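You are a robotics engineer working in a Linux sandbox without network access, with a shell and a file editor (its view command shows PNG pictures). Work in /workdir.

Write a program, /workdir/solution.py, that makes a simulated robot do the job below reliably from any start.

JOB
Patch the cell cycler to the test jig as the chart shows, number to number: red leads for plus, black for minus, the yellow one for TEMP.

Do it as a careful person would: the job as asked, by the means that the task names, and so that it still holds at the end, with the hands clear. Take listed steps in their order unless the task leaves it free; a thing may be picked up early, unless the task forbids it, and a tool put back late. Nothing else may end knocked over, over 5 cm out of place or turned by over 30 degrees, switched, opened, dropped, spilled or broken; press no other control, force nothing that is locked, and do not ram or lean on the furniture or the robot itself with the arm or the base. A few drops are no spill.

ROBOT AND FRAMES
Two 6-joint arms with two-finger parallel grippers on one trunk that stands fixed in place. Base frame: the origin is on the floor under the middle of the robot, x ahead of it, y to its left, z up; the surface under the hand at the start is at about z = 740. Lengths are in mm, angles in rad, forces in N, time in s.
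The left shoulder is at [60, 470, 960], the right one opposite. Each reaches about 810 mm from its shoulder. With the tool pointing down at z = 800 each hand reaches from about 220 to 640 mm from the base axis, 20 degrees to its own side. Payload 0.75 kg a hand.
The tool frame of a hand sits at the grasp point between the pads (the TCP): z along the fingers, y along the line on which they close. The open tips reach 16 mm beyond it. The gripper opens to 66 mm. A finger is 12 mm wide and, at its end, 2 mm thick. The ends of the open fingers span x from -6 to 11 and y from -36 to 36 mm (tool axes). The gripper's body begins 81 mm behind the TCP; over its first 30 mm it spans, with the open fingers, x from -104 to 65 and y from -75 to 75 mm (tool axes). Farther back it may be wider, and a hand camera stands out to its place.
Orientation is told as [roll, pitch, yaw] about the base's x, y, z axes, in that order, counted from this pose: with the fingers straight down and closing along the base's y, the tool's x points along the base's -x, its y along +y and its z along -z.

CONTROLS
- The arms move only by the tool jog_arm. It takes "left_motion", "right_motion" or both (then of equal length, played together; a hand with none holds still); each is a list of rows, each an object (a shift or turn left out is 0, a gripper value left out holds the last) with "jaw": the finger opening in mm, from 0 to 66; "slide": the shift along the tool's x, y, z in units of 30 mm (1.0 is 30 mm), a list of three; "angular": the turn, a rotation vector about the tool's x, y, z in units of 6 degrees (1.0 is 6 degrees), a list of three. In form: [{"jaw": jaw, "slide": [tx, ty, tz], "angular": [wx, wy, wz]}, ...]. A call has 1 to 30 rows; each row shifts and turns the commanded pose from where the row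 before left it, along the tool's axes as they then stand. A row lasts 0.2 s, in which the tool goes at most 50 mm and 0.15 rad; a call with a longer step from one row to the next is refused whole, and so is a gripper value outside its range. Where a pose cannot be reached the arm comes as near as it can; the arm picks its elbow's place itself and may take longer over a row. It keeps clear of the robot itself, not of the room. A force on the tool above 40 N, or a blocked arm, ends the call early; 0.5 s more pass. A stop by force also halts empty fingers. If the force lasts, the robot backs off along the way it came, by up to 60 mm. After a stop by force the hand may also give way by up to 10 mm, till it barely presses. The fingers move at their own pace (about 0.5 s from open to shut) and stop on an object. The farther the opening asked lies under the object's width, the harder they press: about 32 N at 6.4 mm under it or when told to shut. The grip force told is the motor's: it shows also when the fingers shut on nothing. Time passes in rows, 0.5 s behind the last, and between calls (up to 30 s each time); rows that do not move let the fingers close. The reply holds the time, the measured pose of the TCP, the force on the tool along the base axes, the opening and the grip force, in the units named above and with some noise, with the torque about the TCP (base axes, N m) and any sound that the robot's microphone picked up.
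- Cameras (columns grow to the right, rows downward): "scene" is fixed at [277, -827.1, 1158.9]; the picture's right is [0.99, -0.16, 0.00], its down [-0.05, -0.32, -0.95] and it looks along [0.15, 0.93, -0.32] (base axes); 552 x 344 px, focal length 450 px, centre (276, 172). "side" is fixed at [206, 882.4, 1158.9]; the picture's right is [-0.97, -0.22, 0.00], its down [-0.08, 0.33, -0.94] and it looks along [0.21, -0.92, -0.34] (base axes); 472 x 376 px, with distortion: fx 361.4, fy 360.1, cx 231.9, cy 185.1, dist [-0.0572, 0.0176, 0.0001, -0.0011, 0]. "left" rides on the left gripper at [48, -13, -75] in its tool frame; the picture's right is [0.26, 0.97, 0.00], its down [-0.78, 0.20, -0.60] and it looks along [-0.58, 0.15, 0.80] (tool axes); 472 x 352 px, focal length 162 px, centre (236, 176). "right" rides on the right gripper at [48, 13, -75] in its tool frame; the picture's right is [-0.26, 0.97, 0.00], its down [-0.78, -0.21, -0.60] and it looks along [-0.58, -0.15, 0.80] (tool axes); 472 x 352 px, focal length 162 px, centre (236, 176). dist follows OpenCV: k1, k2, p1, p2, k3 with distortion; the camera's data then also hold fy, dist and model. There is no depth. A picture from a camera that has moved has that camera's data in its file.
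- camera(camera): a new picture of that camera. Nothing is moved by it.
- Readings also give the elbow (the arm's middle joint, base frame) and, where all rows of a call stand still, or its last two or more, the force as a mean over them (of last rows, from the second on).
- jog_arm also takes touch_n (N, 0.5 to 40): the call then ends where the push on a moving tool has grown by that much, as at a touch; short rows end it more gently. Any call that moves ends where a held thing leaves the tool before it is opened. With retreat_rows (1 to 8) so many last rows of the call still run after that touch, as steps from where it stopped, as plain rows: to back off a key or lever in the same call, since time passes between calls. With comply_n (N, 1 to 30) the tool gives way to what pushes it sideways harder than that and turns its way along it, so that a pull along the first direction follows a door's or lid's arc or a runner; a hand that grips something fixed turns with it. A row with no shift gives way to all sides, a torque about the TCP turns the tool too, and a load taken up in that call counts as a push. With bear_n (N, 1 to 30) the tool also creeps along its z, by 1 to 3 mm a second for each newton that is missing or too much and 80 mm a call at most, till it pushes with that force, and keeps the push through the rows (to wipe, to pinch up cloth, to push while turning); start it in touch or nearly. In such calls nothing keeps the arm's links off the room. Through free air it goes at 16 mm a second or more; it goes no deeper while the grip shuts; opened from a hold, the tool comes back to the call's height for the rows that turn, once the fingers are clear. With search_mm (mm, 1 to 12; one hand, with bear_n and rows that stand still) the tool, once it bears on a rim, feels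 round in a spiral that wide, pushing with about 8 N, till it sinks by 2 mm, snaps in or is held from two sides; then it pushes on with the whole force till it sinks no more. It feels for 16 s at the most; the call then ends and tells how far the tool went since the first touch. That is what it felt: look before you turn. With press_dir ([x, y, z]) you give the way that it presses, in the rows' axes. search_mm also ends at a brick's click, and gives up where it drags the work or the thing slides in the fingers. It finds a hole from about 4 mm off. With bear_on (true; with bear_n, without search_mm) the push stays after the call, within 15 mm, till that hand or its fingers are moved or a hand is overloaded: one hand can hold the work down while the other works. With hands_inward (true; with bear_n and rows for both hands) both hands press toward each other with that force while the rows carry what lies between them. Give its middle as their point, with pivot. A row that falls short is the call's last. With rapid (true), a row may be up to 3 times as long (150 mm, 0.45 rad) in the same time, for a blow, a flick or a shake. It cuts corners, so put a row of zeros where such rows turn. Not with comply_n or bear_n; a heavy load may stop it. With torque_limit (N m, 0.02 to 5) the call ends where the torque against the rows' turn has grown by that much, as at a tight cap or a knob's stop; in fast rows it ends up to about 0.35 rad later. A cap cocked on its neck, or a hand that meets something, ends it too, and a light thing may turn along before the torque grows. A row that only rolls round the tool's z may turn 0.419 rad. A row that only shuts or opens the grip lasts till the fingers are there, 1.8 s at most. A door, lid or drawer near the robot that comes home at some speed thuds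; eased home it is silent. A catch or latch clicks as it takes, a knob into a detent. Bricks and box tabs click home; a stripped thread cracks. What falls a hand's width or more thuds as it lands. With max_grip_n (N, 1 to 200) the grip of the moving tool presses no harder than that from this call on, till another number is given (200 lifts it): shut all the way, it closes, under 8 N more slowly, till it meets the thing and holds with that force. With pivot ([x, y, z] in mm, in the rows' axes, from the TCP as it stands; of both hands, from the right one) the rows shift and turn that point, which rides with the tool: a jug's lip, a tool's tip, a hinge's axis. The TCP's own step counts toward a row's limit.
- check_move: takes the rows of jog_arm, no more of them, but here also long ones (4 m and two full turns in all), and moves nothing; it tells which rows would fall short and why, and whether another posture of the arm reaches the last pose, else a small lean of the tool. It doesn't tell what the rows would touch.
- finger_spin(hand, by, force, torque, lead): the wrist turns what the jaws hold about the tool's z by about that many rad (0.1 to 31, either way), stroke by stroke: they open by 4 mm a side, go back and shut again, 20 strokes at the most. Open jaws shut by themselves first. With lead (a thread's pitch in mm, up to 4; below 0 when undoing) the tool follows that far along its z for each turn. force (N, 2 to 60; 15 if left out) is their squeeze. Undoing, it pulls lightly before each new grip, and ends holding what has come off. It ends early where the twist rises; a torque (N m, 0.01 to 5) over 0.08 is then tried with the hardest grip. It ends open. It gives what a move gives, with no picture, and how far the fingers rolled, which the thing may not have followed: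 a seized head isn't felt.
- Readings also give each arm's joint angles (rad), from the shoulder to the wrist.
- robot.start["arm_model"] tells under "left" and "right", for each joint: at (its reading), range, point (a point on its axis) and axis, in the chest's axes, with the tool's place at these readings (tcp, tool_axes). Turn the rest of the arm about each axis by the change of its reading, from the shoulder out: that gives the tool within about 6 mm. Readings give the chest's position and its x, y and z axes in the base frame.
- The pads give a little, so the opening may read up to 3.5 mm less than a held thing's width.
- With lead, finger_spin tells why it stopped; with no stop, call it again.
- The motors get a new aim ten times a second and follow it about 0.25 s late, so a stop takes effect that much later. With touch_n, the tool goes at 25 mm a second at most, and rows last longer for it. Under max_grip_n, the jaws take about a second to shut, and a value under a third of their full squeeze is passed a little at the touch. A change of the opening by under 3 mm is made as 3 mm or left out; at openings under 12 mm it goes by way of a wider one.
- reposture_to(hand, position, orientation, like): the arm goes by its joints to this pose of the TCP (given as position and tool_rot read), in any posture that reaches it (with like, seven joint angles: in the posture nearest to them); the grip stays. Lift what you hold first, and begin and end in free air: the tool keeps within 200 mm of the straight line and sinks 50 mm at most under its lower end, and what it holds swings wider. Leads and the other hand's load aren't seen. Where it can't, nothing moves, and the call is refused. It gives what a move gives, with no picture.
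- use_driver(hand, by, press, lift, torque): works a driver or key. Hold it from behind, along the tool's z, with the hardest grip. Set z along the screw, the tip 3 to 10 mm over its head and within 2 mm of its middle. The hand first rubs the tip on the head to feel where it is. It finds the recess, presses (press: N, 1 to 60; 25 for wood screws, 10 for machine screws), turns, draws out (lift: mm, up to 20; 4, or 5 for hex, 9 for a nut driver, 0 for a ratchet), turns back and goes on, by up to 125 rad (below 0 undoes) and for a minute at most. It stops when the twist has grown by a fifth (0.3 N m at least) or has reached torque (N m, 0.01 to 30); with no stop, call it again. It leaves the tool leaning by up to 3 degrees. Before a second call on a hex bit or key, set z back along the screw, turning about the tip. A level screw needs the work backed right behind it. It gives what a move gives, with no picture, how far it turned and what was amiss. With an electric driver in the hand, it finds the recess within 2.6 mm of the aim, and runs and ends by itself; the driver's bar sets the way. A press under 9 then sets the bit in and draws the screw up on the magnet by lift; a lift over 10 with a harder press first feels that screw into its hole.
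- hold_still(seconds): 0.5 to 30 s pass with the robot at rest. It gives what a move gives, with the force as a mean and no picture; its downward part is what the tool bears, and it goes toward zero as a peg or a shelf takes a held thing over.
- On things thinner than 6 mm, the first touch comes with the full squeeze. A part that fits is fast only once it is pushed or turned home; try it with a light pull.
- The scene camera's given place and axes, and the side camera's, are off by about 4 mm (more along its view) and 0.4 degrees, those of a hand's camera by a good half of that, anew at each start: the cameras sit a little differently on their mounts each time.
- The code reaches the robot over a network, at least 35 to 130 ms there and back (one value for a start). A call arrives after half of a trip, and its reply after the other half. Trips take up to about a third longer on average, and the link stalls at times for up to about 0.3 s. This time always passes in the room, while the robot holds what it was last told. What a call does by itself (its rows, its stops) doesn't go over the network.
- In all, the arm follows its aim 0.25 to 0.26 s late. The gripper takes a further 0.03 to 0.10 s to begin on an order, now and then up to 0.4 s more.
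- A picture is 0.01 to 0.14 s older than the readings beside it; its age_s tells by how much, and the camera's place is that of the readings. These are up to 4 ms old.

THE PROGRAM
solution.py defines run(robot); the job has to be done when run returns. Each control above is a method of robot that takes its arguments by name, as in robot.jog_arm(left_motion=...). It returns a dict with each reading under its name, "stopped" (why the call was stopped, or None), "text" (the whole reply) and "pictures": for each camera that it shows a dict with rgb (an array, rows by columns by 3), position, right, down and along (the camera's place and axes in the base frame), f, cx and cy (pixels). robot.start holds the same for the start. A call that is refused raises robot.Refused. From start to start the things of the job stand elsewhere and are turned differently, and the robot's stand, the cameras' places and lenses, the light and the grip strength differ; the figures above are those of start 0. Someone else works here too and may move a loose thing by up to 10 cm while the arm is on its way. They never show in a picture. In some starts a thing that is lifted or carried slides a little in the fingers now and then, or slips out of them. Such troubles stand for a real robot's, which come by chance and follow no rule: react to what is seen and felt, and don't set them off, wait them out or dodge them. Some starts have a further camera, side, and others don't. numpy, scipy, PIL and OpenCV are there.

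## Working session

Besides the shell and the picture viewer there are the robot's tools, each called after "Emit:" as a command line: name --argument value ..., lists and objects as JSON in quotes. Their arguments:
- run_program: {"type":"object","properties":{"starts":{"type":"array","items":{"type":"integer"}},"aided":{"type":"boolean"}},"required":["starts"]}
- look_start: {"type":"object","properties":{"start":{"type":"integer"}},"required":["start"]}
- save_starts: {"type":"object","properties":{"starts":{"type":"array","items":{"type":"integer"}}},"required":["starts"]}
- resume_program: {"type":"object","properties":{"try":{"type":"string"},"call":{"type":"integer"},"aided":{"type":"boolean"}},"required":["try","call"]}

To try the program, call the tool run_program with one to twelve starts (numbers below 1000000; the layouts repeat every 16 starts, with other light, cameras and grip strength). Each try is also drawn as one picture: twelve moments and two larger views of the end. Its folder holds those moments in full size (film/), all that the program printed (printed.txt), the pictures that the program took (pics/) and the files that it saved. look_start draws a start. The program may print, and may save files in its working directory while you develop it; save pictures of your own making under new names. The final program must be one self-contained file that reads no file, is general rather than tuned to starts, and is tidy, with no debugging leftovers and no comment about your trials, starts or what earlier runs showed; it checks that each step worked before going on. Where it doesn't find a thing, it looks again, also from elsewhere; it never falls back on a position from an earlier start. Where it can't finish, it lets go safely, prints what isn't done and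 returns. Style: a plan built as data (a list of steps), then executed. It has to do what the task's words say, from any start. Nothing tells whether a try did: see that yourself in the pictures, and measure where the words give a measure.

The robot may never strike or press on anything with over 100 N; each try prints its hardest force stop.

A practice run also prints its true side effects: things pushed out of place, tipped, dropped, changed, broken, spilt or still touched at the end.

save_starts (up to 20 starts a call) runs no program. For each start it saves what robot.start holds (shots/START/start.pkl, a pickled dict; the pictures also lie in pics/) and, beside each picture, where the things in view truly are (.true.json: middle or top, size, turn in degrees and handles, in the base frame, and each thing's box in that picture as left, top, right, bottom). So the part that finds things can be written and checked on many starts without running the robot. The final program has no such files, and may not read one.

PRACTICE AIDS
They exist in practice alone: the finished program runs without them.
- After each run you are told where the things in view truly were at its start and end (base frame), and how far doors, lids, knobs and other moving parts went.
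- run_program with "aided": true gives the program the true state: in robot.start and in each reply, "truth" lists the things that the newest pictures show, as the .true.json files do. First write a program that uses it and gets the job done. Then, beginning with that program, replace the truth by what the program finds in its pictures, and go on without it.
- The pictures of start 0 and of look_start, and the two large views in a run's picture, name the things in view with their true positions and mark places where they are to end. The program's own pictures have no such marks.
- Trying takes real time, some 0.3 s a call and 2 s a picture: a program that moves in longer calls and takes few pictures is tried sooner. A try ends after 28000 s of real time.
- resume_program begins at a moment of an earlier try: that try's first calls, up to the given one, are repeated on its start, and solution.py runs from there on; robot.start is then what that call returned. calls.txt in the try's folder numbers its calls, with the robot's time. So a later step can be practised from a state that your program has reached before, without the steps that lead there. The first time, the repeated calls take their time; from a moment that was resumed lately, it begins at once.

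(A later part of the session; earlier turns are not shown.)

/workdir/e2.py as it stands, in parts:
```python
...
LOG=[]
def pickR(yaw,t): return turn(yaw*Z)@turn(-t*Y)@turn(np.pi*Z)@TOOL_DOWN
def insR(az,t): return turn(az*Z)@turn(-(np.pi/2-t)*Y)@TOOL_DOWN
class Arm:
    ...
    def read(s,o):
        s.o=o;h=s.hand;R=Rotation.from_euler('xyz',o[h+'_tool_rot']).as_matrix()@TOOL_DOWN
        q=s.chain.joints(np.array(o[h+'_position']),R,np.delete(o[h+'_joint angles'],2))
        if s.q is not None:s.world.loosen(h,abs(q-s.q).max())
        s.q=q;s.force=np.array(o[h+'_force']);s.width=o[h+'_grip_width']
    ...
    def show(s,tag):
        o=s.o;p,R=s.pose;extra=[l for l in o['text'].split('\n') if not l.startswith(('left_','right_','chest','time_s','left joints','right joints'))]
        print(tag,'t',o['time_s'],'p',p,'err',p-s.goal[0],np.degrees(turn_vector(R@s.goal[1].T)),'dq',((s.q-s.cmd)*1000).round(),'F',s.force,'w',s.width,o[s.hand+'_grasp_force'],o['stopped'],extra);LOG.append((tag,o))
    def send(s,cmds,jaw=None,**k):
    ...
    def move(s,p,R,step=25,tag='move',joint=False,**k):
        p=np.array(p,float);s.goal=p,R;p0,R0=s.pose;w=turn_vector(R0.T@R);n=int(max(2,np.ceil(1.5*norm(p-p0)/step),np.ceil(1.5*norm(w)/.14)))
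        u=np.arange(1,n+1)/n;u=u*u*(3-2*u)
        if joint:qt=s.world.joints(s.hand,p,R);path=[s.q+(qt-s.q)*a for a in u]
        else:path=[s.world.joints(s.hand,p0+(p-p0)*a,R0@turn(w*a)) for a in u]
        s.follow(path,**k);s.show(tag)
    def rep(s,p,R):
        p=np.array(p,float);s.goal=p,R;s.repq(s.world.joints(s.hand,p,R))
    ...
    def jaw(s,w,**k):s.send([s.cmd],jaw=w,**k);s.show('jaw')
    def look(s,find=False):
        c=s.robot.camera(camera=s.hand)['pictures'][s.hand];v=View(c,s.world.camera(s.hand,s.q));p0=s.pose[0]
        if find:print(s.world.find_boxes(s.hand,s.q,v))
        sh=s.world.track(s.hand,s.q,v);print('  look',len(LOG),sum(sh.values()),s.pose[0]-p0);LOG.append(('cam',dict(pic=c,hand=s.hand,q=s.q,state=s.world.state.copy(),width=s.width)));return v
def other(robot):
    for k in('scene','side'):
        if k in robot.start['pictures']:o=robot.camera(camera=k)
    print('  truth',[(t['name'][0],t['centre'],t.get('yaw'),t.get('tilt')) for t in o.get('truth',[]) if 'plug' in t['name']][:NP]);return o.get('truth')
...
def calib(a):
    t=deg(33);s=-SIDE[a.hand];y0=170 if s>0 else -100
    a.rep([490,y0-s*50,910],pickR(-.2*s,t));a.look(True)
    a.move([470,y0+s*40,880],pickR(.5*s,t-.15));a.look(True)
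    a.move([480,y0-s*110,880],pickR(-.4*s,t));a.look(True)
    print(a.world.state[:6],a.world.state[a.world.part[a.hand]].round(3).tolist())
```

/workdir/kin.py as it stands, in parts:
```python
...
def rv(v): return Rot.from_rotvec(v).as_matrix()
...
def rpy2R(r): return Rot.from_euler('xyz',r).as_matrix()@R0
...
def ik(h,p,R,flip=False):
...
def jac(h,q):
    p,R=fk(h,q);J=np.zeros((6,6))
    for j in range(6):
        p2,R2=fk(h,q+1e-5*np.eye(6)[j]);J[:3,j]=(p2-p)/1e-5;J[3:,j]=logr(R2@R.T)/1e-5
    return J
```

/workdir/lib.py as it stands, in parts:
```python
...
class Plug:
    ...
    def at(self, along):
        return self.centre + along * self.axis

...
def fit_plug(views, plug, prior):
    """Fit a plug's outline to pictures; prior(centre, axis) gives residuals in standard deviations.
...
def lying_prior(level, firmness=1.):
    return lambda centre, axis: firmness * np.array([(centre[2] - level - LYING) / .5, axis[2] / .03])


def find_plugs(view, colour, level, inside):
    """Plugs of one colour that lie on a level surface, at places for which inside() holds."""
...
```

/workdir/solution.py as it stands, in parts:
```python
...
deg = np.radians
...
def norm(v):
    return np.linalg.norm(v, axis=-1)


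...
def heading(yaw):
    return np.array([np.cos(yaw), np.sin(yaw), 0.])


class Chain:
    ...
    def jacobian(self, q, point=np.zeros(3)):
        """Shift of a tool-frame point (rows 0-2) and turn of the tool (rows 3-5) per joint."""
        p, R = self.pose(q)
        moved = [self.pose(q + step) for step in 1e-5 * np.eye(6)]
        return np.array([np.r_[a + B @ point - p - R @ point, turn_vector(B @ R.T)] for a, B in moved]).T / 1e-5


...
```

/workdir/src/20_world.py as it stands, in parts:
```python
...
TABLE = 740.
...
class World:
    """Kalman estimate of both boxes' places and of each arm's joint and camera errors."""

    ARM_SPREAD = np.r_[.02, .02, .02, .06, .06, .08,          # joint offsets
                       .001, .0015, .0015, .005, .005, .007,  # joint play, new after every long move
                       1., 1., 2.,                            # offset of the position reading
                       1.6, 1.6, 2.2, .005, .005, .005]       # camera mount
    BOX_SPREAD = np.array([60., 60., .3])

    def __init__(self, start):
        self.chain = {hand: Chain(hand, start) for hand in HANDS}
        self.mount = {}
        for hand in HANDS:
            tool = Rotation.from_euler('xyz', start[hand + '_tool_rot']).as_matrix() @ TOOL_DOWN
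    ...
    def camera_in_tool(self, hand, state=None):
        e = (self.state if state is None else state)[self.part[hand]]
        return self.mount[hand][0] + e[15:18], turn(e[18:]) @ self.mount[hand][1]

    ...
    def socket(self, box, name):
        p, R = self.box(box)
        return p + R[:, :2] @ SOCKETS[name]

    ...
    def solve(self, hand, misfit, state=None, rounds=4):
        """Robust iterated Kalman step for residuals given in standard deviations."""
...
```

View /workdir/v/a.png

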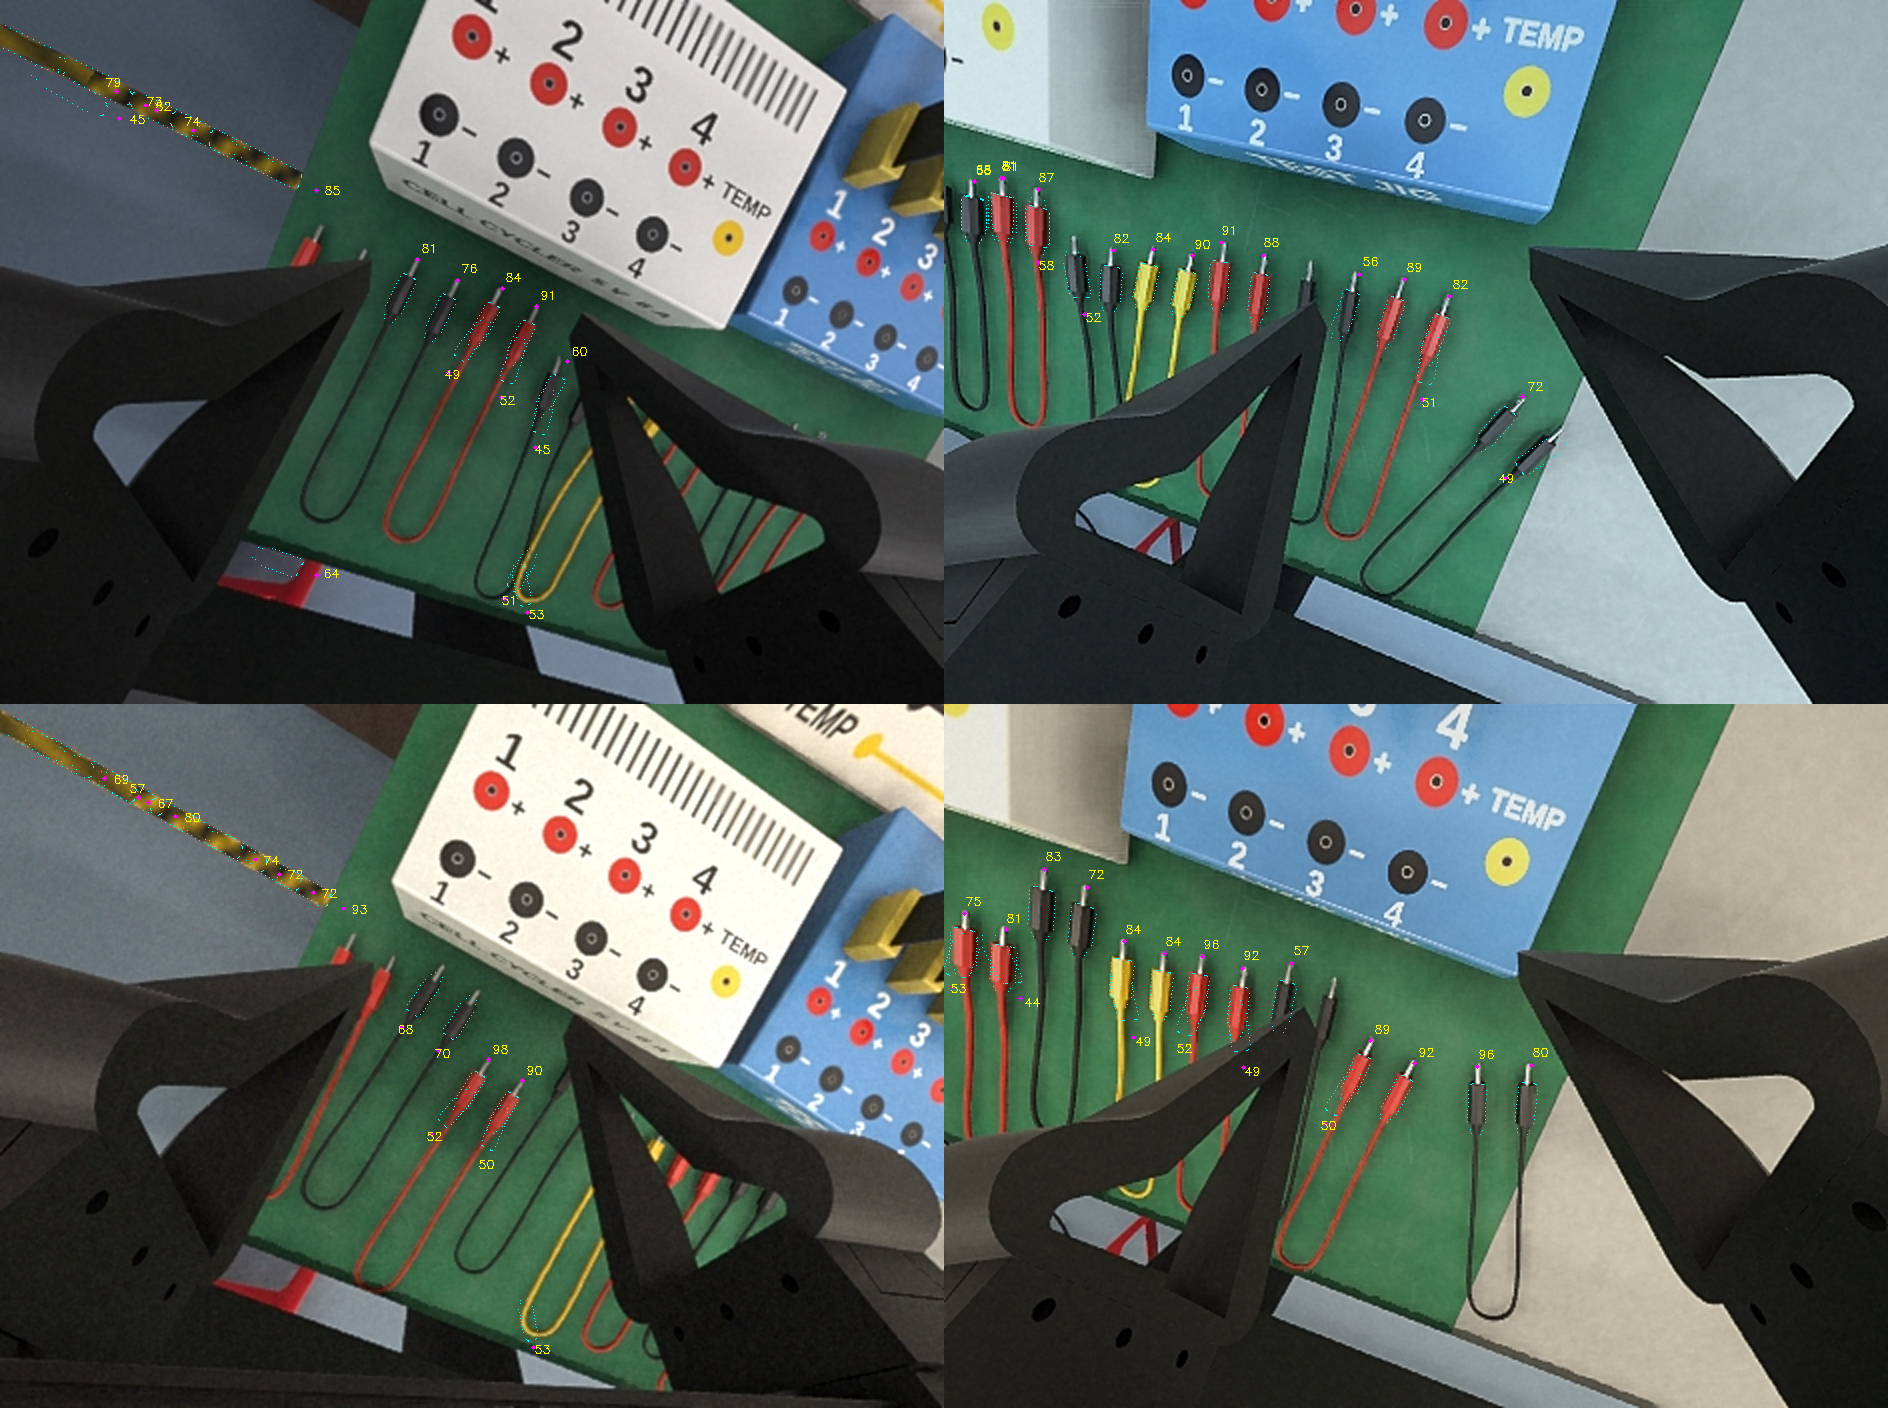

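```bash
cd /workdir && cat > a6.py <<'E'
from kin import *
from scipy.optimize import least_squares
np.set_printoptions(precision=2,suppress=True,linewidth=200)
import re
D=[]
for run in ('003_start0','003_start1'):
  L=open(f'runs/{run}/printed.txt').read().split('\n')
  L=[l for l in L if l[:3] in('jog','rep','sma')]
  LG=[o for t,o in pickle.load(open(f'runs/{run}/log.pkl','rb')) if t!='cam']
  n=len(L)//2
  for h,sl in(('left',slice(0,n)),('right',slice(n,None))):
    for l,o in list(zip(L,LG))[sl]:
        v=[np.array(x.split(),float) for x in re.findall(r'\[([-\d. ]+)\]',l)[:3]]
        p=np.array(o[h+'_position']);R=rpy2R(o[h+'_tool_rot']);qm=ik(h,p,R);qc=ik(h,v[0],rv(-np.radians(v[2]))@R)
        if qm[4]<.3:continue
        J=jac(h,qm);J[:3]/=1000;D.append((J,qm-qc,np.r_[o[h+'_force'],o[h+'_wrist_torque']]))
def pred(J,dq,x):
    A=J.T*[1,1,1,x[12],x[12],x[12]];w=np.linalg.solve(A.T@A+x[13]**2*np.eye(6),A.T@(x[:6]*(dq-x[6:12]/1000)));return w*[1,1,1,x[12],x[12],x[12]]
r=least_squares(lambda x:np.concatenate([(pred(J,dq,x)-w)*[1,1,1,20,20,20] for J,dq,w in D]),np.r_[200,200,200,30,30,10,0,10,3,0,0,0,.1,.05],loss='soft_l1');print(r.x,r.fun.reshape(-1,6).std(0))
L=[l for l in open('runs/004_start0/printed.txt') if l.startswith('push')];LG=[o for t,o in pickle.load(open('runs/004_start0/log.pkl','rb')) if t=='push']
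for l,o in zip(L,LG):
    dq=np.array(re.search(r'dq \[([^]]*)',l)[1].split(),float)/1000;q=np.delete(o['left_joint angles'],2);J=jac('left',q);J[:3]/=1000
    w=np.r_[o['left_force'],o['left_wrist_torque']];print(dq*1000,pred(J,dq,r.x),w,J.T@w)
E
python3 a6.py
```

```text
[114.59  93.12 236.87   4.15 173.79  -0.41   0.53  19.56   4.05  10.46   1.11 389.92  -0.07  -0.2 ] [1.3  2.3  0.96 1.36 1.33 1.57]
[-3.  5. -3. -1. -6.  1.] [ 2.49 -0.89  1.56 -0.11  0.04 -0.02] [ 0.9   0.1   3.6  -0.1   0.23 -0.1 ] [-0.11 -1.81 -1.27 -0.24  0.22  0.  ]
[-3. -2. -3.  2. -2. -4.] [ 1.74 -0.38  2.81 -0.09  0.02 -0.  ] [-1.2   0.3   7.1  -0.06  0.26 -0.09] [ 0.15 -3.41 -1.74 -0.36  0.57 -0.03]
[-1. -9. -2. -0.  3. -3.] [ 0.33  0.08  4.15 -0.05 -0.01  0.02] [-0.9   1.5   9.   -0.01  0.21 -0.13] [-0.47 -4.39 -2.25 -0.5   1.03 -0.08]
[ -2. -15.  -2.  -5.   7.  -5.] [-0.23  0.7   5.25 -0.03 -0.04  0.03] [-1.6   2.6  13.5  -0.03  0.18 -0.07] [-0.96 -6.68 -3.37 -0.65  1.78 -0.03]
[ -2. -23.  -1.  -2.   7.  -9.] [-1.34  1.06  6.39 -0.04 -0.03  0.03] [-4.5   4.   15.7   0.    0.13 -0.06] [-1.16 -7.55 -3.04 -0.57  2.17 -0.05]
[ -4. -28.  -2.  -7.   9.  -8.] [-1.21  1.47  7.2  -0.03 -0.05  0.04] [-3.    3.5  16.8  -0.01  0.12 -0.07] [-1.17 -8.33 -3.95 -0.76  2.34 -0.04]
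[ -6. -35.  -4.  -7.   9. -11.] [-0.72  1.6   8.15 -0.05 -0.04  0.04] [-2.7   3.6  17.7  -0.03  0.1  -0.04] [-1.31 -8.86 -4.34 -0.79  2.53 -0.01]
[ -7. -38.  -6. -13.  14.  -6.] [-0.16  1.85  8.87 -0.02 -0.08  0.06] [-1.6   4.6  20.1   0.01  0.04 -0.07] [ -2.   -10.23  -5.29  -0.99   3.12  -0.05]
[ -6. -45.  -6.  -8.  16. -10.] [-0.93  2.03  9.99 -0.01 -0.1   0.07] [ 0.2   4.2  21.8   0.01  0.01 -0.06] [ -2.12 -11.35  -6.45  -1.23   3.42  -0.04]
[ -8. -49.  -8. -11.  17. -11.] [-0.18  2.14 10.57 -0.02 -0.1   0.08] [-0.7   4.7  23.   -0.01  0.02 -0.09] [ -2.2  -11.91  -6.49  -1.21   3.61  -0.04]
[-10. -51. -11. -12.  20. -10.] [ 1.06  2.2  10.99 -0.01 -0.13  0.1 ] [ 2.    5.6  24.6   0.02  0.   -0.07] [ -3.17 -12.99  -7.63  -1.38   4.17  -0.05]
[-11. -56. -11. -15.  22.  -7.] [ 0.67  2.6  11.8  -0.   -0.14  0.1 ] [ 2.6   4.7  25.5  -0.04 -0.06 -0.04] [ -2.85 -13.69  -8.33  -1.49   4.27   0.02]
```

```bash
cd /workdir && sed -i 's/1., 1., 2.,                            # offset of the position reading/3., 3., 3.,                            # offset of the position reading/' src/20_world.py && cat >> e2.py <<'E'
KJ=np.array([350,200,600,100,150,40.])
def fpush(a,F):return a.chain.jacobian(a.q,np.array([0,0,12.]))[:3].T@F/1000/KJ
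def seeplug(a,col,c,r=25):
    v=a.look();P=find_plugs(v,col,TABLE,lambda p:norm(p-c)<r);p=max(P,key=lambda p:p.score);print('  plug',p.centre,np.degrees(p.yaw),p.score);return p
def pick(a,col,c,yaw,t,back=12):
    R=pickR(yaw,t);a.move(c-back*heading(yaw)+60*Z,R,jaw=30,joint=True);p=seeplug(a,col,c,16)
    R=pickR(p.yaw,t);g=p.at(-back)+10.5*Z;a.move(g+14*Z,R);p=seeplug(a,col,p.centre,12);R=pickR(p.yaw,t);g=p.at(-back)+10.5*Z
    a.move(g-4*Z,R);a.jaw(0);v=a.look();p=fit_plug([v],p,lying_prior(TABLE));P,R=a.pose;h=Plug(col,R.T@(p.centre-P),R.T@p.axis);print('  held',h.centre,h.axis,p.score);return h
def refit(a,h):
    v=a.look();v.p,v.R=a.world.camera_in_tool(a.hand);n=np.cross(h.axis,Y)
    g=fit_plug([v],h,lambda c,ax:np.array([(c-6*ax-h.at(-6))@n/.3,(ax@n)/.01]));print('  refit',g.at(26)-h.at(26),g.score);return g
E
sed -i 's/v=View(c,s.world.camera(s.hand,s.q))/v=HandView(c,s.world.camera(s.hand,s.q),s.world.camera_in_tool(s.hand),s.width)/' e2.py
cat src/[123]*.py e2.py > solution.py; cat >> solution.py <<'E'
def run(robot):
  try:
    W=World(robot.start);a=Arm(robot,W,'left');t=deg(33);a.rep([510,200,900],insR(0,t));a.look();calib(a)
    h=pick(a,'red',np.array([421,338,746.]),deg(-5),t);other(robot);p,R=a.pose
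    a.move(p+40*Z,R);a.move([430,290,830],R);h=refit(a,h)
    R=insR(.1,t);a.move([440,280,870],R,joint=True);h=refit(a,h);other(robot)
    S=W.socket('cycler','1+');a.move(S+12*Z-R@h.at(26),R);h=refit(a,h);tip=h.at(26)
    for off in (-4.5,-3.5,-2.7,-2,-1.3,-.6,0,.7,1.5):
        S=W.socket('cycler','1+');print('OFF',off)
        a.move(S+6*Z+off*X-R@tip,R);a.move(S+3*Z+off*X-R@tip,R);a.look();a.move(S-4*Z+off*X-R@tip,R);a.look();other(robot);p,Rr=a.pose;print('  tip-S',p+Rr@tip-S)
        a.send([a.cmd+fpush(a,-6*Z)]);a.show('push');p,Rr=a.pose;d=p+Rr@tip-S;print('  tip-S',d)
        if d[2]<-3:break
    for i in range(9):
        a.send([a.cmd+fpush(a,-3*Z)]);a.show('push');a.look();other(robot);p,Rr=a.pose;d=p+Rr@tip-S;print('  tip-S',d)
    a.send([a.q-a.lag.mean(0)]);a.show('relax');a.look()
    a.jaw(28);a.look();other(robot)
    p,R=a.pose;a.move(p-60*X+15*Z,R);a.look();other(robot)
    a.move(p-160*X+60*Z,R);a.look();other(robot)
    a.move([450,230,900],pickR(0,t),joint=True,jaw=66);a.look();other(robot)
  finally:
    pickle.dump(LOG,open('log.pkl','wb'))
    print('\n'*3000)
E
```

```text
(no output)
```

Emit:
run_program --starts '[0]' --aided true

```text
start 0: the program ran to its end; ended at 97 s after 154 calls; force stops 0; side effects: none; picture: runs/005_start0/film.png
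truly, at the start (base frame, mm): red lead middle [297.0, 329.0, 742.0]; red plug middle [412.0, 335.0, 746.0], turned 85.0 degrees; red plug middle [409.0, 302.0, 746.0], turned 85.0 degrees; black lead middle [304.0, 254.0, 742.0]; black plug middle [418.0, 265.0, 746.0], turned 88.0 degrees; black plug middle [417.0, 232.0, 746.0], turned 88.0 degrees; red lead middle [312.0, 187.0, 742.0]; red plug middle [425.0, 200.0, 746.0], turned 88.0 degrees; red plug middle [425.0, 167.0, 746.0], turned 88.0 degrees; black lead middle [284.0, 102.0, 742.0]; black plug middle [397.0, 129.0, 746.0], turned 97.0 degrees; black plug middle [397.0, 96.0, 746.0], turned 90.0 degrees; yellow lead middle [296.0, 57.0, 743.0]; yellow plug middle [407.0, 63.0, 746.0], turned 82.0 degrees; yellow plug middle [411.0, 29.0, 746.0], turned 84.0 degrees; red lead middle [312.0, -16.0, 742.0]
truly, at the end (base frame, mm): red lead middle [483.0, 193.0, 783.0]; red plug middle [550.0, 266.0, 813.0], turned -163.0 degrees; red plug middle [435.0, 304.0, 746.0], turned -151.0 degrees; black lead middle [304.0, 254.0, 742.0]; black plug middle [418.0, 265.0, 746.0], turned 88.0 degrees; black plug middle [417.0, 232.0, 746.0], turned 88.0 degrees; red lead middle [312.0, 187.0, 742.0]; red plug middle [425.0, 200.0, 746.0], turned 88.0 degrees; red plug middle [425.0, 167.0, 746.0], turned 88.0 degrees; black lead middle [284.0, 102.0, 742.0]; black plug middle [397.0, 129.0, 746.0], turned 97.0 degrees; black plug middle [397.0, 96.0, 746.0], turned 90.0 degrees; yellow lead middle [296.0, 57.0, 743.0]; yellow plug middle [407.0, 63.0, 746.0], turned 82.0 degrees; yellow plug middle [411.0, 29.0, 746.0], turned 84.0 degrees; red lead middle [312.0, -16.0, 742.0]
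```

```bash
cd /workdir && grep . runs/005_start0/printed.txt | cut -c1-230 | tail -n +9
```

```text
move t 11.9 p [479.27  59.32 878.79] err [-0.73 -0.68 -1.21] [0.15 0.13 0.04] dq [-1.  6. 13. -5. 11.  9.] F [-4.5  5.6  1.1] w 66.1 0.1 None []
['jig']
  look 7 12.71875 [ 0.07 -0.23  0.33]
[541.57 212.4    0.01 573.3  -58.33   0.04] [-0.004, -0.001, -0.001, -0.018, -0.039, -0.022, 0.0, -0.0, -0.0, -0.0, -0.001, -0.001, -0.057, 0.047, -0.166, 0.833, -0.485, 1.253, -0.0, 0.0, 0.0]
move t 16.2 p [410.43 338.5  809.36] err [ 1.39 -0.55  3.36] [-0.3  -0.49 -0.03] dq [ 3. 34. -5. -3.  4.  2.] F [ 4.6 -3.5 -3.4] w 29.9 0.1 None []
  look 9 1.4375 [ 0.13  0.16 -0.  ]
  plug [422.41 338.43 745.7 ] -3.4694651541189723 0.95
move t 17.7 p [413.08 336.88 772.76] err [ 2.65 -2.28  2.62] [-0.33 -0.61 -0.01] dq [-0. -0. 11. -0. -4.  3.] F [-3.1  2.4  3.2] w 29.9 0.2 None []
  look 11 0.0 [0. 0. 0.]
  plug [421.92 338.11 745.54] -4.5609867284952745 1.0
move t 18.8 p [411.3  338.93 755.57] err [ 1.34 -0.13  3.61] [-0.07 -0.37  0.08] dq [  4.  -8.  -4.  20. -10. -19.] F [-5.2  0.5 11. ] w 30.2 0.1 None []
jaw t 19.8 p [412.36 343.85 755.18] err [2.41 4.78 3.22] [-0.18 -0.74  0.7 ] dq [ -9.  -6.   2. -11.   2.  11.] F [-5.8  6.6 15.7] w 10.4 31.6 None []
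  look 14 0.0 [0. 0. 0.]
  held [ 3.62 10.64 13.44] [0.76 0.4  0.51] 0.06666666666666667
  truth [('r', [413.0, 339.0, 748.0], 85.0, 91), ('r', [409.0, 302.0, 746.0], 85.0, 90)]
move t 21.3 p [410.42 339.82 799.07] err [-1.95 -4.03  3.89] [-0.32 -0.58 -0.74] dq [  2.  29.   4. -30.   8.  31.] F [ 4.4 -1.8 -5. ] w 10.4 31.8 None []
move t 22.7 p [431.23 288.17 831.25] err [ 1.23 -1.83  1.25] [ 0.04 -0.51 -0.03] dq [  2.   4.  13. -27.  -3.  31.] F [-4.1  2.6  1.4] w 10.4 31.6 None []
  look 17 6.84375 [-0.2  -0.13 -0.14]
  refit [-0.03  0.06 -0.02] 0.03333333333333333
move t 31.8 p [439.34 280.36 869.21] err [-0.66  0.36 -0.79] [ 0.31  0.19 -0.19] dq [ -3.   4.  -3.   7.  -8. -11.] F [ 0.4 -0.1  0.9] w 10.4 32.0 None []
  look 19 8.3125 [ 0.24 -0.59 -0.96]
  refit [-0.03  0.07 -0.02] 0.03333333333333333
  truth [('r', [436.0, 277.0, 858.0], -93.0, 1), ('r', [434.0, 304.0, 747.0], -166.0, 83)]
move t 34.3 p [554.09 259.44 852.07] err [-0.33 -0.35 -1.56] [-0.32  0.13 -0.05] dq [  3.   5.  17. -11.   1.  18.] F [-5.   3.1  1.6] w 10.4 31.4 None []
  look 21 4.84375 [-0.41 -0.02  0.24]
  refit [-0.01  0.02 -0.  ] 0.03333333333333333
OFF -4.5
move t 35.5 p [548.43 259.86 845.64] err [-1.27 -0.07 -1.98] [-0.14  0.22 -0.05] dq [ -2.   4.  -1.   3. -11.   2.] F [1.8 0.2 2.6] w 10.4 32.1 None []
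move t 36.5 p [550.38 259.04 844.02] err [ 0.69 -0.89 -0.6 ] [ 0.07 -0.25 -0.24] dq [ 4.  7. 15. -6. -6.  3.] F [-4.   3.2  2.9] w 10.4 32.0 None []
  look 24 5.65625 [-0.36  0.35  0.26]
move t 37.6 p [551.79 259.08 843.35] err [ 2.1  -0.85  5.73] [-0.37 -0.74  0.03] dq [ 4. -5. 13.  2. -5. -1.] F [-6.4  2.6  7.1] w 10.4 32.1 None []
  look 26 5.5625 [-0.12 -0.11  0.08]
  truth [('r', [549.0, 255.0, 833.0], -93.0, 1), ('r', [437.0, 305.0, 746.0], 28.0, 90)]
  tip-S [-2.09 -1.19  1.77]
push t 38.6 p [551.99 258.99 843.08] err [ 2.29 -0.94  5.47] [-0.39 -1.01  0.2 ] dq [  5. -18.   9.  -8.   7.   7.] F [-8.6  4.7 14.1] w 10.4 32.3 None []
  tip-S [-1.68 -1.15  1.45]
OFF -3.5
move t 39.6 p [546.86 261.57 845.51] err [-3.49  1.35 -2.11] [ 0.05  0.36 -0.04] dq [ 5. 39.  8. -9.  5. 15.] F [ 5.  -4.1 -3.9] w 10.4 32.1 None []
move t 40.6 p [551.11 261.3  844.87] err [0.76 1.08 0.25] [-0.14 -0.13  0.34] dq [ 2.  4. 15.  8. -5. -2.] F [-4.8  3.5  1.7] w 10.4 31.9 None []
  look 30 5.28125 [ 0.18  0.22 -0.02]
move t 41.7 p [551.49 259.92 843.47] err [ 1.14 -0.3   5.86] [-0.05 -0.79  0.08] dq [-2. -6. -5.  4.  4. -5.] F [ 4.6 -1.1  5.3] w 10.4 31.9 None []
  look 32 5.46875 [-0.11 -0.12 -0.09]
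  truth [('r', [548.0, 255.0, 833.0], -93.0, 1), ('r', [437.0, 305.0, 746.0], 28.0, 90)]
  tip-S [-2.04 -0.44  1.85]
push t 42.8 p [551.22 259.87 843.1 ] err [ 0.87 -0.35  5.48] [-0.07 -0.96 -0.16] dq [ -2. -22.  -4. -15.  10.   8.] F [ 2.6  0.2 14.5] w 10.4 32.4 None []
  tip-S [-2.   -0.42  1.59]
OFF -2.7
move t 43.8 p [552.03 260.69 848.39] err [0.8  0.32 0.77] [-0.07  0.13 -0.1 ] dq [ 1. 41. 14. -2. -0.  0.] F [-2.1 -0.5 -3.8] w 10.4 32.0 None []
move t 44.7 p [549.91 261.61 843.49] err [-1.32  1.24 -1.13] [-0.18 -0.    0.04] dq [-4.  2.  3. -5. -8. 10.] F [ 2.1 -0.5  4.1] w 10.4 31.6 None []
  look 36 5.5625 [0.   0.08 0.09]
move t 45.8 p [552.25 259.82 843.33] err [ 1.02 -0.55  5.71] [-0.11 -0.53  0.11] dq [ -2.  -7.  15.  13.  -2. -13.] F [-5.7  3.8  5.9] w 10.4 32.2 None []
  look 38 5.46875 [-0.11 -0.07  0.16]
  truth [('r', [549.0, 255.0, 833.0], -93.0, 0), ('r', [437.0, 305.0, 746.0], 28.0, 90)]
  tip-S [-1.52 -0.7   1.88]
push t 46.9 p [553.02 259.29 843.11] err [ 1.79 -1.08  5.49] [-0.03 -0.91  0.05] dq [ -1. -18.   9.  -3.   9.  -4.] F [-8.1  5.6 14.4] w 10.4 32.0 None []
  tip-S [-0.39 -1.09  1.6 ]
OFF -2
move t 47.9 p [548.93 260.76 845.05] err [-2.92  0.31 -2.56] [0.21 0.43 0.04] dq [ 7. 43.  2.  2.  7.  4.] F [ 4.  -3.5 -4.9] w 10.4 32.3 None []
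move t 48.9 p [551.22 259.15 843.93] err [-0.63 -1.3  -0.69] [-0.52  0.02 -0.03] dq [ 5.  3. 18.  1.  4.  8.] F [-4.3  3.1  1.3] w 10.4 31.7 None []
  look 42 5.5625 [ 0.05 -0.13 -0.02]
move t 50.0 p [554.46 258.61 843.24] err [ 2.61 -1.83  5.62] [-0.51 -0.92  0.14] dq [ 5. -2. 10.  0. -2.  4.] F [-6.3  3.1  7.2] w 10.4 31.9 None []
  look 44 5.46875 [-0.26 -0.46  0.11]
  truth [('r', [551.0, 254.0, 833.0], -93.0, 1), ('r', [437.0, 305.0, 746.0], 28.0, 90)]
  tip-S [ 0.86 -2.58  1.66]
push t 51.2 p [555.03 258.36 843.03] err [ 3.19 -2.09  5.41] [-0.41 -1.06  0.22] dq [  5. -14.   3.  -5.   7.   5.] F [-9.2  3.3 13. ] w 10.4 32.0 None []
  tip-S [ 1.73 -2.3   1.4 ]
OFF -1.3
move t 52.2 p [552.13 262.1  845.43] err [-0.28  2.19 -2.19] [0.3  0.44 0.34] dq [ 2. 46. -6.  9.  6. -6.] F [ 3.5 -1.5 -4.2] w 10.4 32.0 None []
move t 53.2 p [550.49 258.77 843.53] err [-1.93 -1.13 -1.09] [-0.02  0.43 -0.17] dq [ -0.   1.  -2.  15.   3. -13.] F [-1.8  1.3  3. ] w 10.4 31.8 None []
  look 48 5.6875 [-0.02 -0.05  0.1 ]
move t 54.3 p [553.57 257.71 843.68] err [ 1.15 -2.2   6.06] [-0.22 -0.49  0.06] dq [  8.  -6.  11.  19.  -5. -17.] F [-5.8  3.   5.6] w 10.4 31.6 None []
  look 50 5.53125 [-0.02  0.01 -0.17]
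  truth [('r', [551.0, 254.0, 833.0], -93.0, 0), ('r', [437.0, 305.0, 746.0], 28.0, 90)]
  tip-S [ 0.08 -2.32  1.86]
push t 55.3 p [555.33 257.68 842.81] err [ 2.91 -2.23  5.19] [-0.26 -0.9   0.11] dq [  7. -15.   4.  -1.   5.  -3.] F [-10.9   2.7  14.4] w 10.4 32.4 None []
  tip-S [ 2.11 -2.37  1.22]
OFF -0.6
move t 56.3 p [551.83 260.55 845.78] err [-1.26  0.61 -1.84] [-0.02  0.38  0.05] dq [ 4. 43. -2. -0.  3.  5.] F [ 4.3 -3.  -4.8] w 10.4 32.7 None []
move t 57.3 p [555.02 260.61 846.38] err [1.93 0.67 1.76] [-0.38 -0.29  0.26] dq [ 1.  2. 12.  4. -8.  0.] F [-4.8  3.1  2.3] w 10.4 31.7 None []
  look 54 4.84375 [0.18 0.09 0.07]
move t 58.4 p [553.14 260.54 843.48] err [0.05 0.61 5.86] [ 0.07 -0.95 -0.12] dq [ -2.  -9.   4. -11.   2.   6.] F [2.4 0.3 6.8] w 10.4 32.3 None []
  look 56 5.3125 [-0.11 -0.08 -0.1 ]
  truth [('r', [550.0, 256.0, 833.0], -93.0, 1), ('r', [437.0, 305.0, 746.0], 28.0, 90)]
  tip-S [-0.08  0.53  1.89]
push t 59.5 p [553.01 260.59 843.34] err [-0.08  0.65  5.72] [ 0.01 -1.06 -0.11] dq [ -2. -24.   2. -21.  10.  13.] F [ 3.5 -0.1 11.6] w 10.4 32.4 None []
  tip-S [-0.    0.64  1.87]
OFF 0
move t 60.5 p [553.2  260.28 850.16] err [-0.45  0.36  2.54] [ 0.01  0.01 -0.23] dq [ 3. 34. 20. -4.  1.  1.] F [-1.2  0.6 -4.6] w 10.4 32.3 None []
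move t 61.4 p [553.82 259.26 848.35] err [ 0.17 -0.66  3.73] [-0.47 -0.31 -0.16] dq [ -4.  -6.  20.  -0. -12.   2.] F [-3.   0.9  2.3] w 10.4 32.1 None []
  look 60 5.0 [-0.09 -0.12 -0.15]
move t 62.5 p [555.02 258.27 842.92] err [ 1.37 -1.65  5.3 ] [-0.48 -0.63 -0.24] dq [ -3.  -6.  16.  -4. -10.   3.] F [-6.1  2.9  6.4] w 10.4 31.2 None []
  look 62 5.40625 [-0.02  0.08  0.49]
  truth [('r', [552.0, 254.0, 833.0], -93.0, 1), ('r', [437.0, 305.0, 746.0], 28.0, 90)]
  tip-S [ 1.85 -1.88  1.71]
push t 63.6 p [555.2  258.06 843.05] err [ 1.55 -1.86  5.43] [ 0.09 -1.1  -0.  ] dq [  2. -16.   9.  -7.  11.   1.] F [-8.   4.6 14. ] w 10.4 32.0 None []
  tip-S [ 2.2  -1.81  1.62]
OFF 0.7
move t 64.6 p [553.07 262.03 845.74] err [-1.26  1.96 -1.88] [-0.14  0.51  0.06] dq [ 0. 41.  1. -3. -2.  7.] F [ 4.3 -3.4 -3.7] w 10.4 32.2 None []
move t 65.6 p [554.64 259.52 844.57] err [ 0.31 -0.56 -0.05] [-0.18 -0.27  0.08] dq [-2.  5. 15. -1. -4.  6.] F [-3.5  3.7  1.8] w 10.4 31.8 None []
  look 66 5.1875 [ 0.04  0.04 -0.37]
move t 66.7 p [556.69 258.27 843.16] err [ 2.35 -1.81  5.54] [-0.26 -0.89 -0.16] dq [ 5. -3. 12. -4.  1.  2.] F [-7.8  5.6  7.6] w 10.4 32.6 None []
  look 68 5.09375 [0.03 0.14 0.13]
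  truth [('r', [554.0, 254.0, 833.0], -93.0, 1), ('r', [437.0, 305.0, 746.0], 28.0, 90)]
  tip-S [ 3.68 -1.83  1.7 ]
push t 67.7 p [557.16 258.48 843.12] err [ 2.83 -1.59  5.5 ] [-0.22 -0.86  0.02] dq [  5. -17.   5.  -3.   7.  -3.] F [-10.3   4.3  15.3] w 10.4 31.9 None []
  tip-S [ 4.03 -1.72  1.53]
OFF 1.5
move t 68.7 p [553.96 259.9  847.64] err [-1.26 -0.2   0.02] [0.11 0.24 0.16] dq [ 7. 41. -4.  9.  7. -5.] F [ 4.9 -3.8 -3.9] w 10.4 32.4 None []
move t 69.7 p [555.79 257.42 847.24] err [ 0.58 -2.68  2.62] [-0.36  0.18 -0.1 ] dq [  6.  -2.   9.  26.   0. -23.] F [-5.4  2.3  2.8] w 10.4 31.9 None []
  look 72 4.96875 [ 0.07 -0.08  0.02]
move t 70.8 p [555.95 259.18 843.4 ] err [ 0.74 -0.92  5.78] [-0.28 -0.43  0.09] dq [  5.  -8.  -6.  14.  -7. -12.] F [-1.1 -1.3  6.3] w 10.4 31.8 None []
  look 74 5.21875 [-0.12 -0.19 -0.02]
  truth [('r', [553.0, 255.0, 833.0], -93.0, 0), ('r', [437.0, 305.0, 746.0], 28.0, 90)]
  tip-S [ 2.34 -1.29  1.7 ]
push t 71.8 p [555.83 259.02 843.24] err [ 0.61 -1.08  5.62] [-0.17 -0.61  0.04] dq [  6. -23.  -8.   4.   3.  -8.] F [-1.3 -0.6 13.7] w 10.4 31.9 None []
  tip-S [ 2.47 -1.18  1.64]
push t 72.6 p [555.74 259.05 843.19] err [ 0.52 -1.05  5.57] [-0.17 -0.89  0.18] dq [  8. -29.  -9.  -5.  11.   1.] F [-1.5 -0.8 16.2] w 10.4 32.0 None []
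  look 77 5.21875 [-0.05 -0.11 -0.13]
  truth [('r', [553.0, 255.0, 833.0], -93.0, 1), ('r', [437.0, 305.0, 746.0], 28.0, 90)]
  tip-S [ 2.43 -1.26  1.48]
push t 73.7 p [555.7  258.94 843.04] err [ 0.48 -1.16  5.42] [ 0.02 -0.96  0.11] dq [  9. -36. -10.  -8.  17.  -0.] F [-1.8  0.9 19.1] w 10.4 32.0 None []
  look 79 5.21875 [-0.03 -0.09 -0.01]
  truth [('r', [553.0, 255.0, 833.0], -93.0, 1), ('r', [437.0, 305.0, 746.0], 28.0, 90)]
  tip-S [ 2.49 -1.23  1.55]
push t 74.7 p [555.72 258.9  842.91] err [ 0.51 -1.2   5.29] [-0.05 -0.96 -0.11] dq [  7. -45. -10. -18.  16.   4.] F [-2.4  0.4 22.1] w 10.4 31.6 None []
  look 81 5.1875 [0.01 0.   0.03]
  truth [('r', [553.0, 255.0, 833.0], -93.0, 1), ('r', [437.0, 305.0, 746.0], 28.0, 90)]
  tip-S [ 2.62 -1.25  1.43]
push t 75.8 p [555.84 258.91 842.93] err [ 0.62 -1.19  5.31] [ 0.1  -1.06 -0.12] dq [  8. -52. -12. -22.  21.   4.] F [-2.9 -1.1 25.7] w 10.4 32.1 None []
  look 83 5.25 [-0.04 -0.09 -0.03]
  truth [('r', [553.0, 255.0, 832.0], -93.0, 1), ('r', [437.0, 305.0, 746.0], 28.0, 90)]
  tip-S [ 2.77 -1.25  1.46]
push t 76.8 p [555.78 258.94 842.88] err [ 0.57 -1.16  5.26] [ 0.02 -1.12 -0.17] dq [  7. -60. -12. -29.  24.   9.] F [-2.2  0.2 29.8] w 10.4 32.2 None []
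  look 85 5.25 [-0.02 -0.06  0.01]
  truth [('r', [553.0, 255.0, 832.0], -93.0, 1), ('r', [437.0, 305.0, 746.0], 28.0, 90)]
  tip-S [ 2.78 -1.24  1.42]
push t 77.9 p [555.84 258.89 842.87] err [ 0.63 -1.21  5.25] [ 0.07 -1.11 -0.31] dq [  6. -68. -13. -34.  25.   9.] F [-2.7 -1.2 30.7] w 10.4 32.2 None []
  look 87 5.25 [-0.01 -0.04 -0.02]
  truth [('r', [553.0, 255.0, 832.0], -93.0, 1), ('r', [437.0, 305.0, 746.0], 28.0, 90)]
  tip-S [ 2.9  -1.25  1.41]
push t 78.9 p [555.95 258.85 842.86] err [ 0.73 -1.25  5.24] [ 0.16 -1.1  -0.34] dq [  6. -76. -16. -36.  28.   6.] F [-5.2  3.  34.9] w 10.4 32.3 None []
  look 89 5.21875 [-0.02 -0.04 -0.04]
  truth [('r', [553.0, 255.0, 832.0], -93.0, 1), ('r', [437.0, 305.0, 746.0], 28.0, 90)]
  tip-S [ 3.   -1.24  1.41]
push t 79.9 p [556.09 259.   842.78] err [ 0.87 -1.1   5.16] [ 0.27 -0.94 -0.22] dq [  7. -84. -20. -27.  30.  -4.] F [-6.3  1.6 36.5] w 10.4 31.8 None []
  look 91 5.1875 [-0.04 -0.2  -0.03]
  truth [('r', [553.0, 255.0, 832.0], -93.0, 1), ('r', [437.0, 305.0, 746.0], 28.0, 90)]
  tip-S [ 2.98 -1.2   1.34]
push t 81.1 p [556.45 259.21 842.54] err [ 1.24 -0.89  4.92] [-0.05 -0.96 -0.03] dq [  5. -91. -22. -31.  32.   2.] F [-1.3 -1.5 37.1] w 10.4 31.8 None []
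  look 93 5.1875 [-0.14 -0.2  -0.15]
  truth [('r', [553.0, 255.0, 832.0], -93.0, 0), ('r', [437.0, 305.0, 746.0], 28.0, 90)]
  tip-S [ 3.18 -1.12  0.88]
relax t 82.3 p [556.53 257.92 842.22] err [ 1.32 -2.18  4.6 ] [-0.25 -1.16 -0.39] dq [  1.  24.   7. -16.  -2.  16.] F [ 1.9 -1.6  0.3] w 10.4 32.0 None []
  look 95 5.0 [0.48 0.76 0.51]
jaw t 83.4 p [556.94 259.38 842.74] err [ 1.72 -0.73  5.12] [-0.14 -1.22 -0.12] dq [  0.  24.   7. -12.  -2.  14.] F [-0.2 -0.3 -1.1] w 28.4 0.0 None []
  look 97 4.875 [0.13 0.21 0.04]
  truth [('r', [557.0, 261.0, 825.0], -157.0, 48), ('r', [435.0, 304.0, 746.0], -151.0, 90)]
move t 85.1 p [496.41 261.98 857.81] err [-0.66  2.4   0.03] [-0.55  0.23  0.47] dq [ -7.  38.   1.  -3. -12.   2.] F [ 4.4 -2.9 -3.3] w 28.4 0.1 None []
  look 99 6.8125 [0.03 0.22 0.13]
  truth [('r', [550.0, 266.0, 813.0], -163.0, 90), ('r', [435.0, 304.0, 746.0], -151.0, 90)]
move t 87.3 p [395.54 261.79 907.13] err [-1.53  2.2   4.35] [-0.1  -0.17  0.08] dq [-2. 24.  3.  3. -6. -4.] F [ 3.  -3.1 -3.5] w 28.4 0.1 None []
  look 101 9.65625 [ 0.03 -0.39 -0.12]
  truth [('r', [550.0, 266.0, 813.0], -163.0, 90), ('r', [435.0, 304.0, 746.0], -151.0, 90)]
move t 96.7 p [450.83 230.75 900.85] err [0.83 0.75 0.85] [-0.17 -0.13  0.2 ] dq [ 2.  1. 16. -3.  4. 10.] F [-3.9  3.1  0.3] w 66.1 0.1 None []
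  look 103 16.15625 [0.13 0.17 0.12]
  truth [('r', [550.0, 266.0, 813.0], -163.0, 90), ('r', [435.0, 304.0, 746.0], -151.0, 90)]
```

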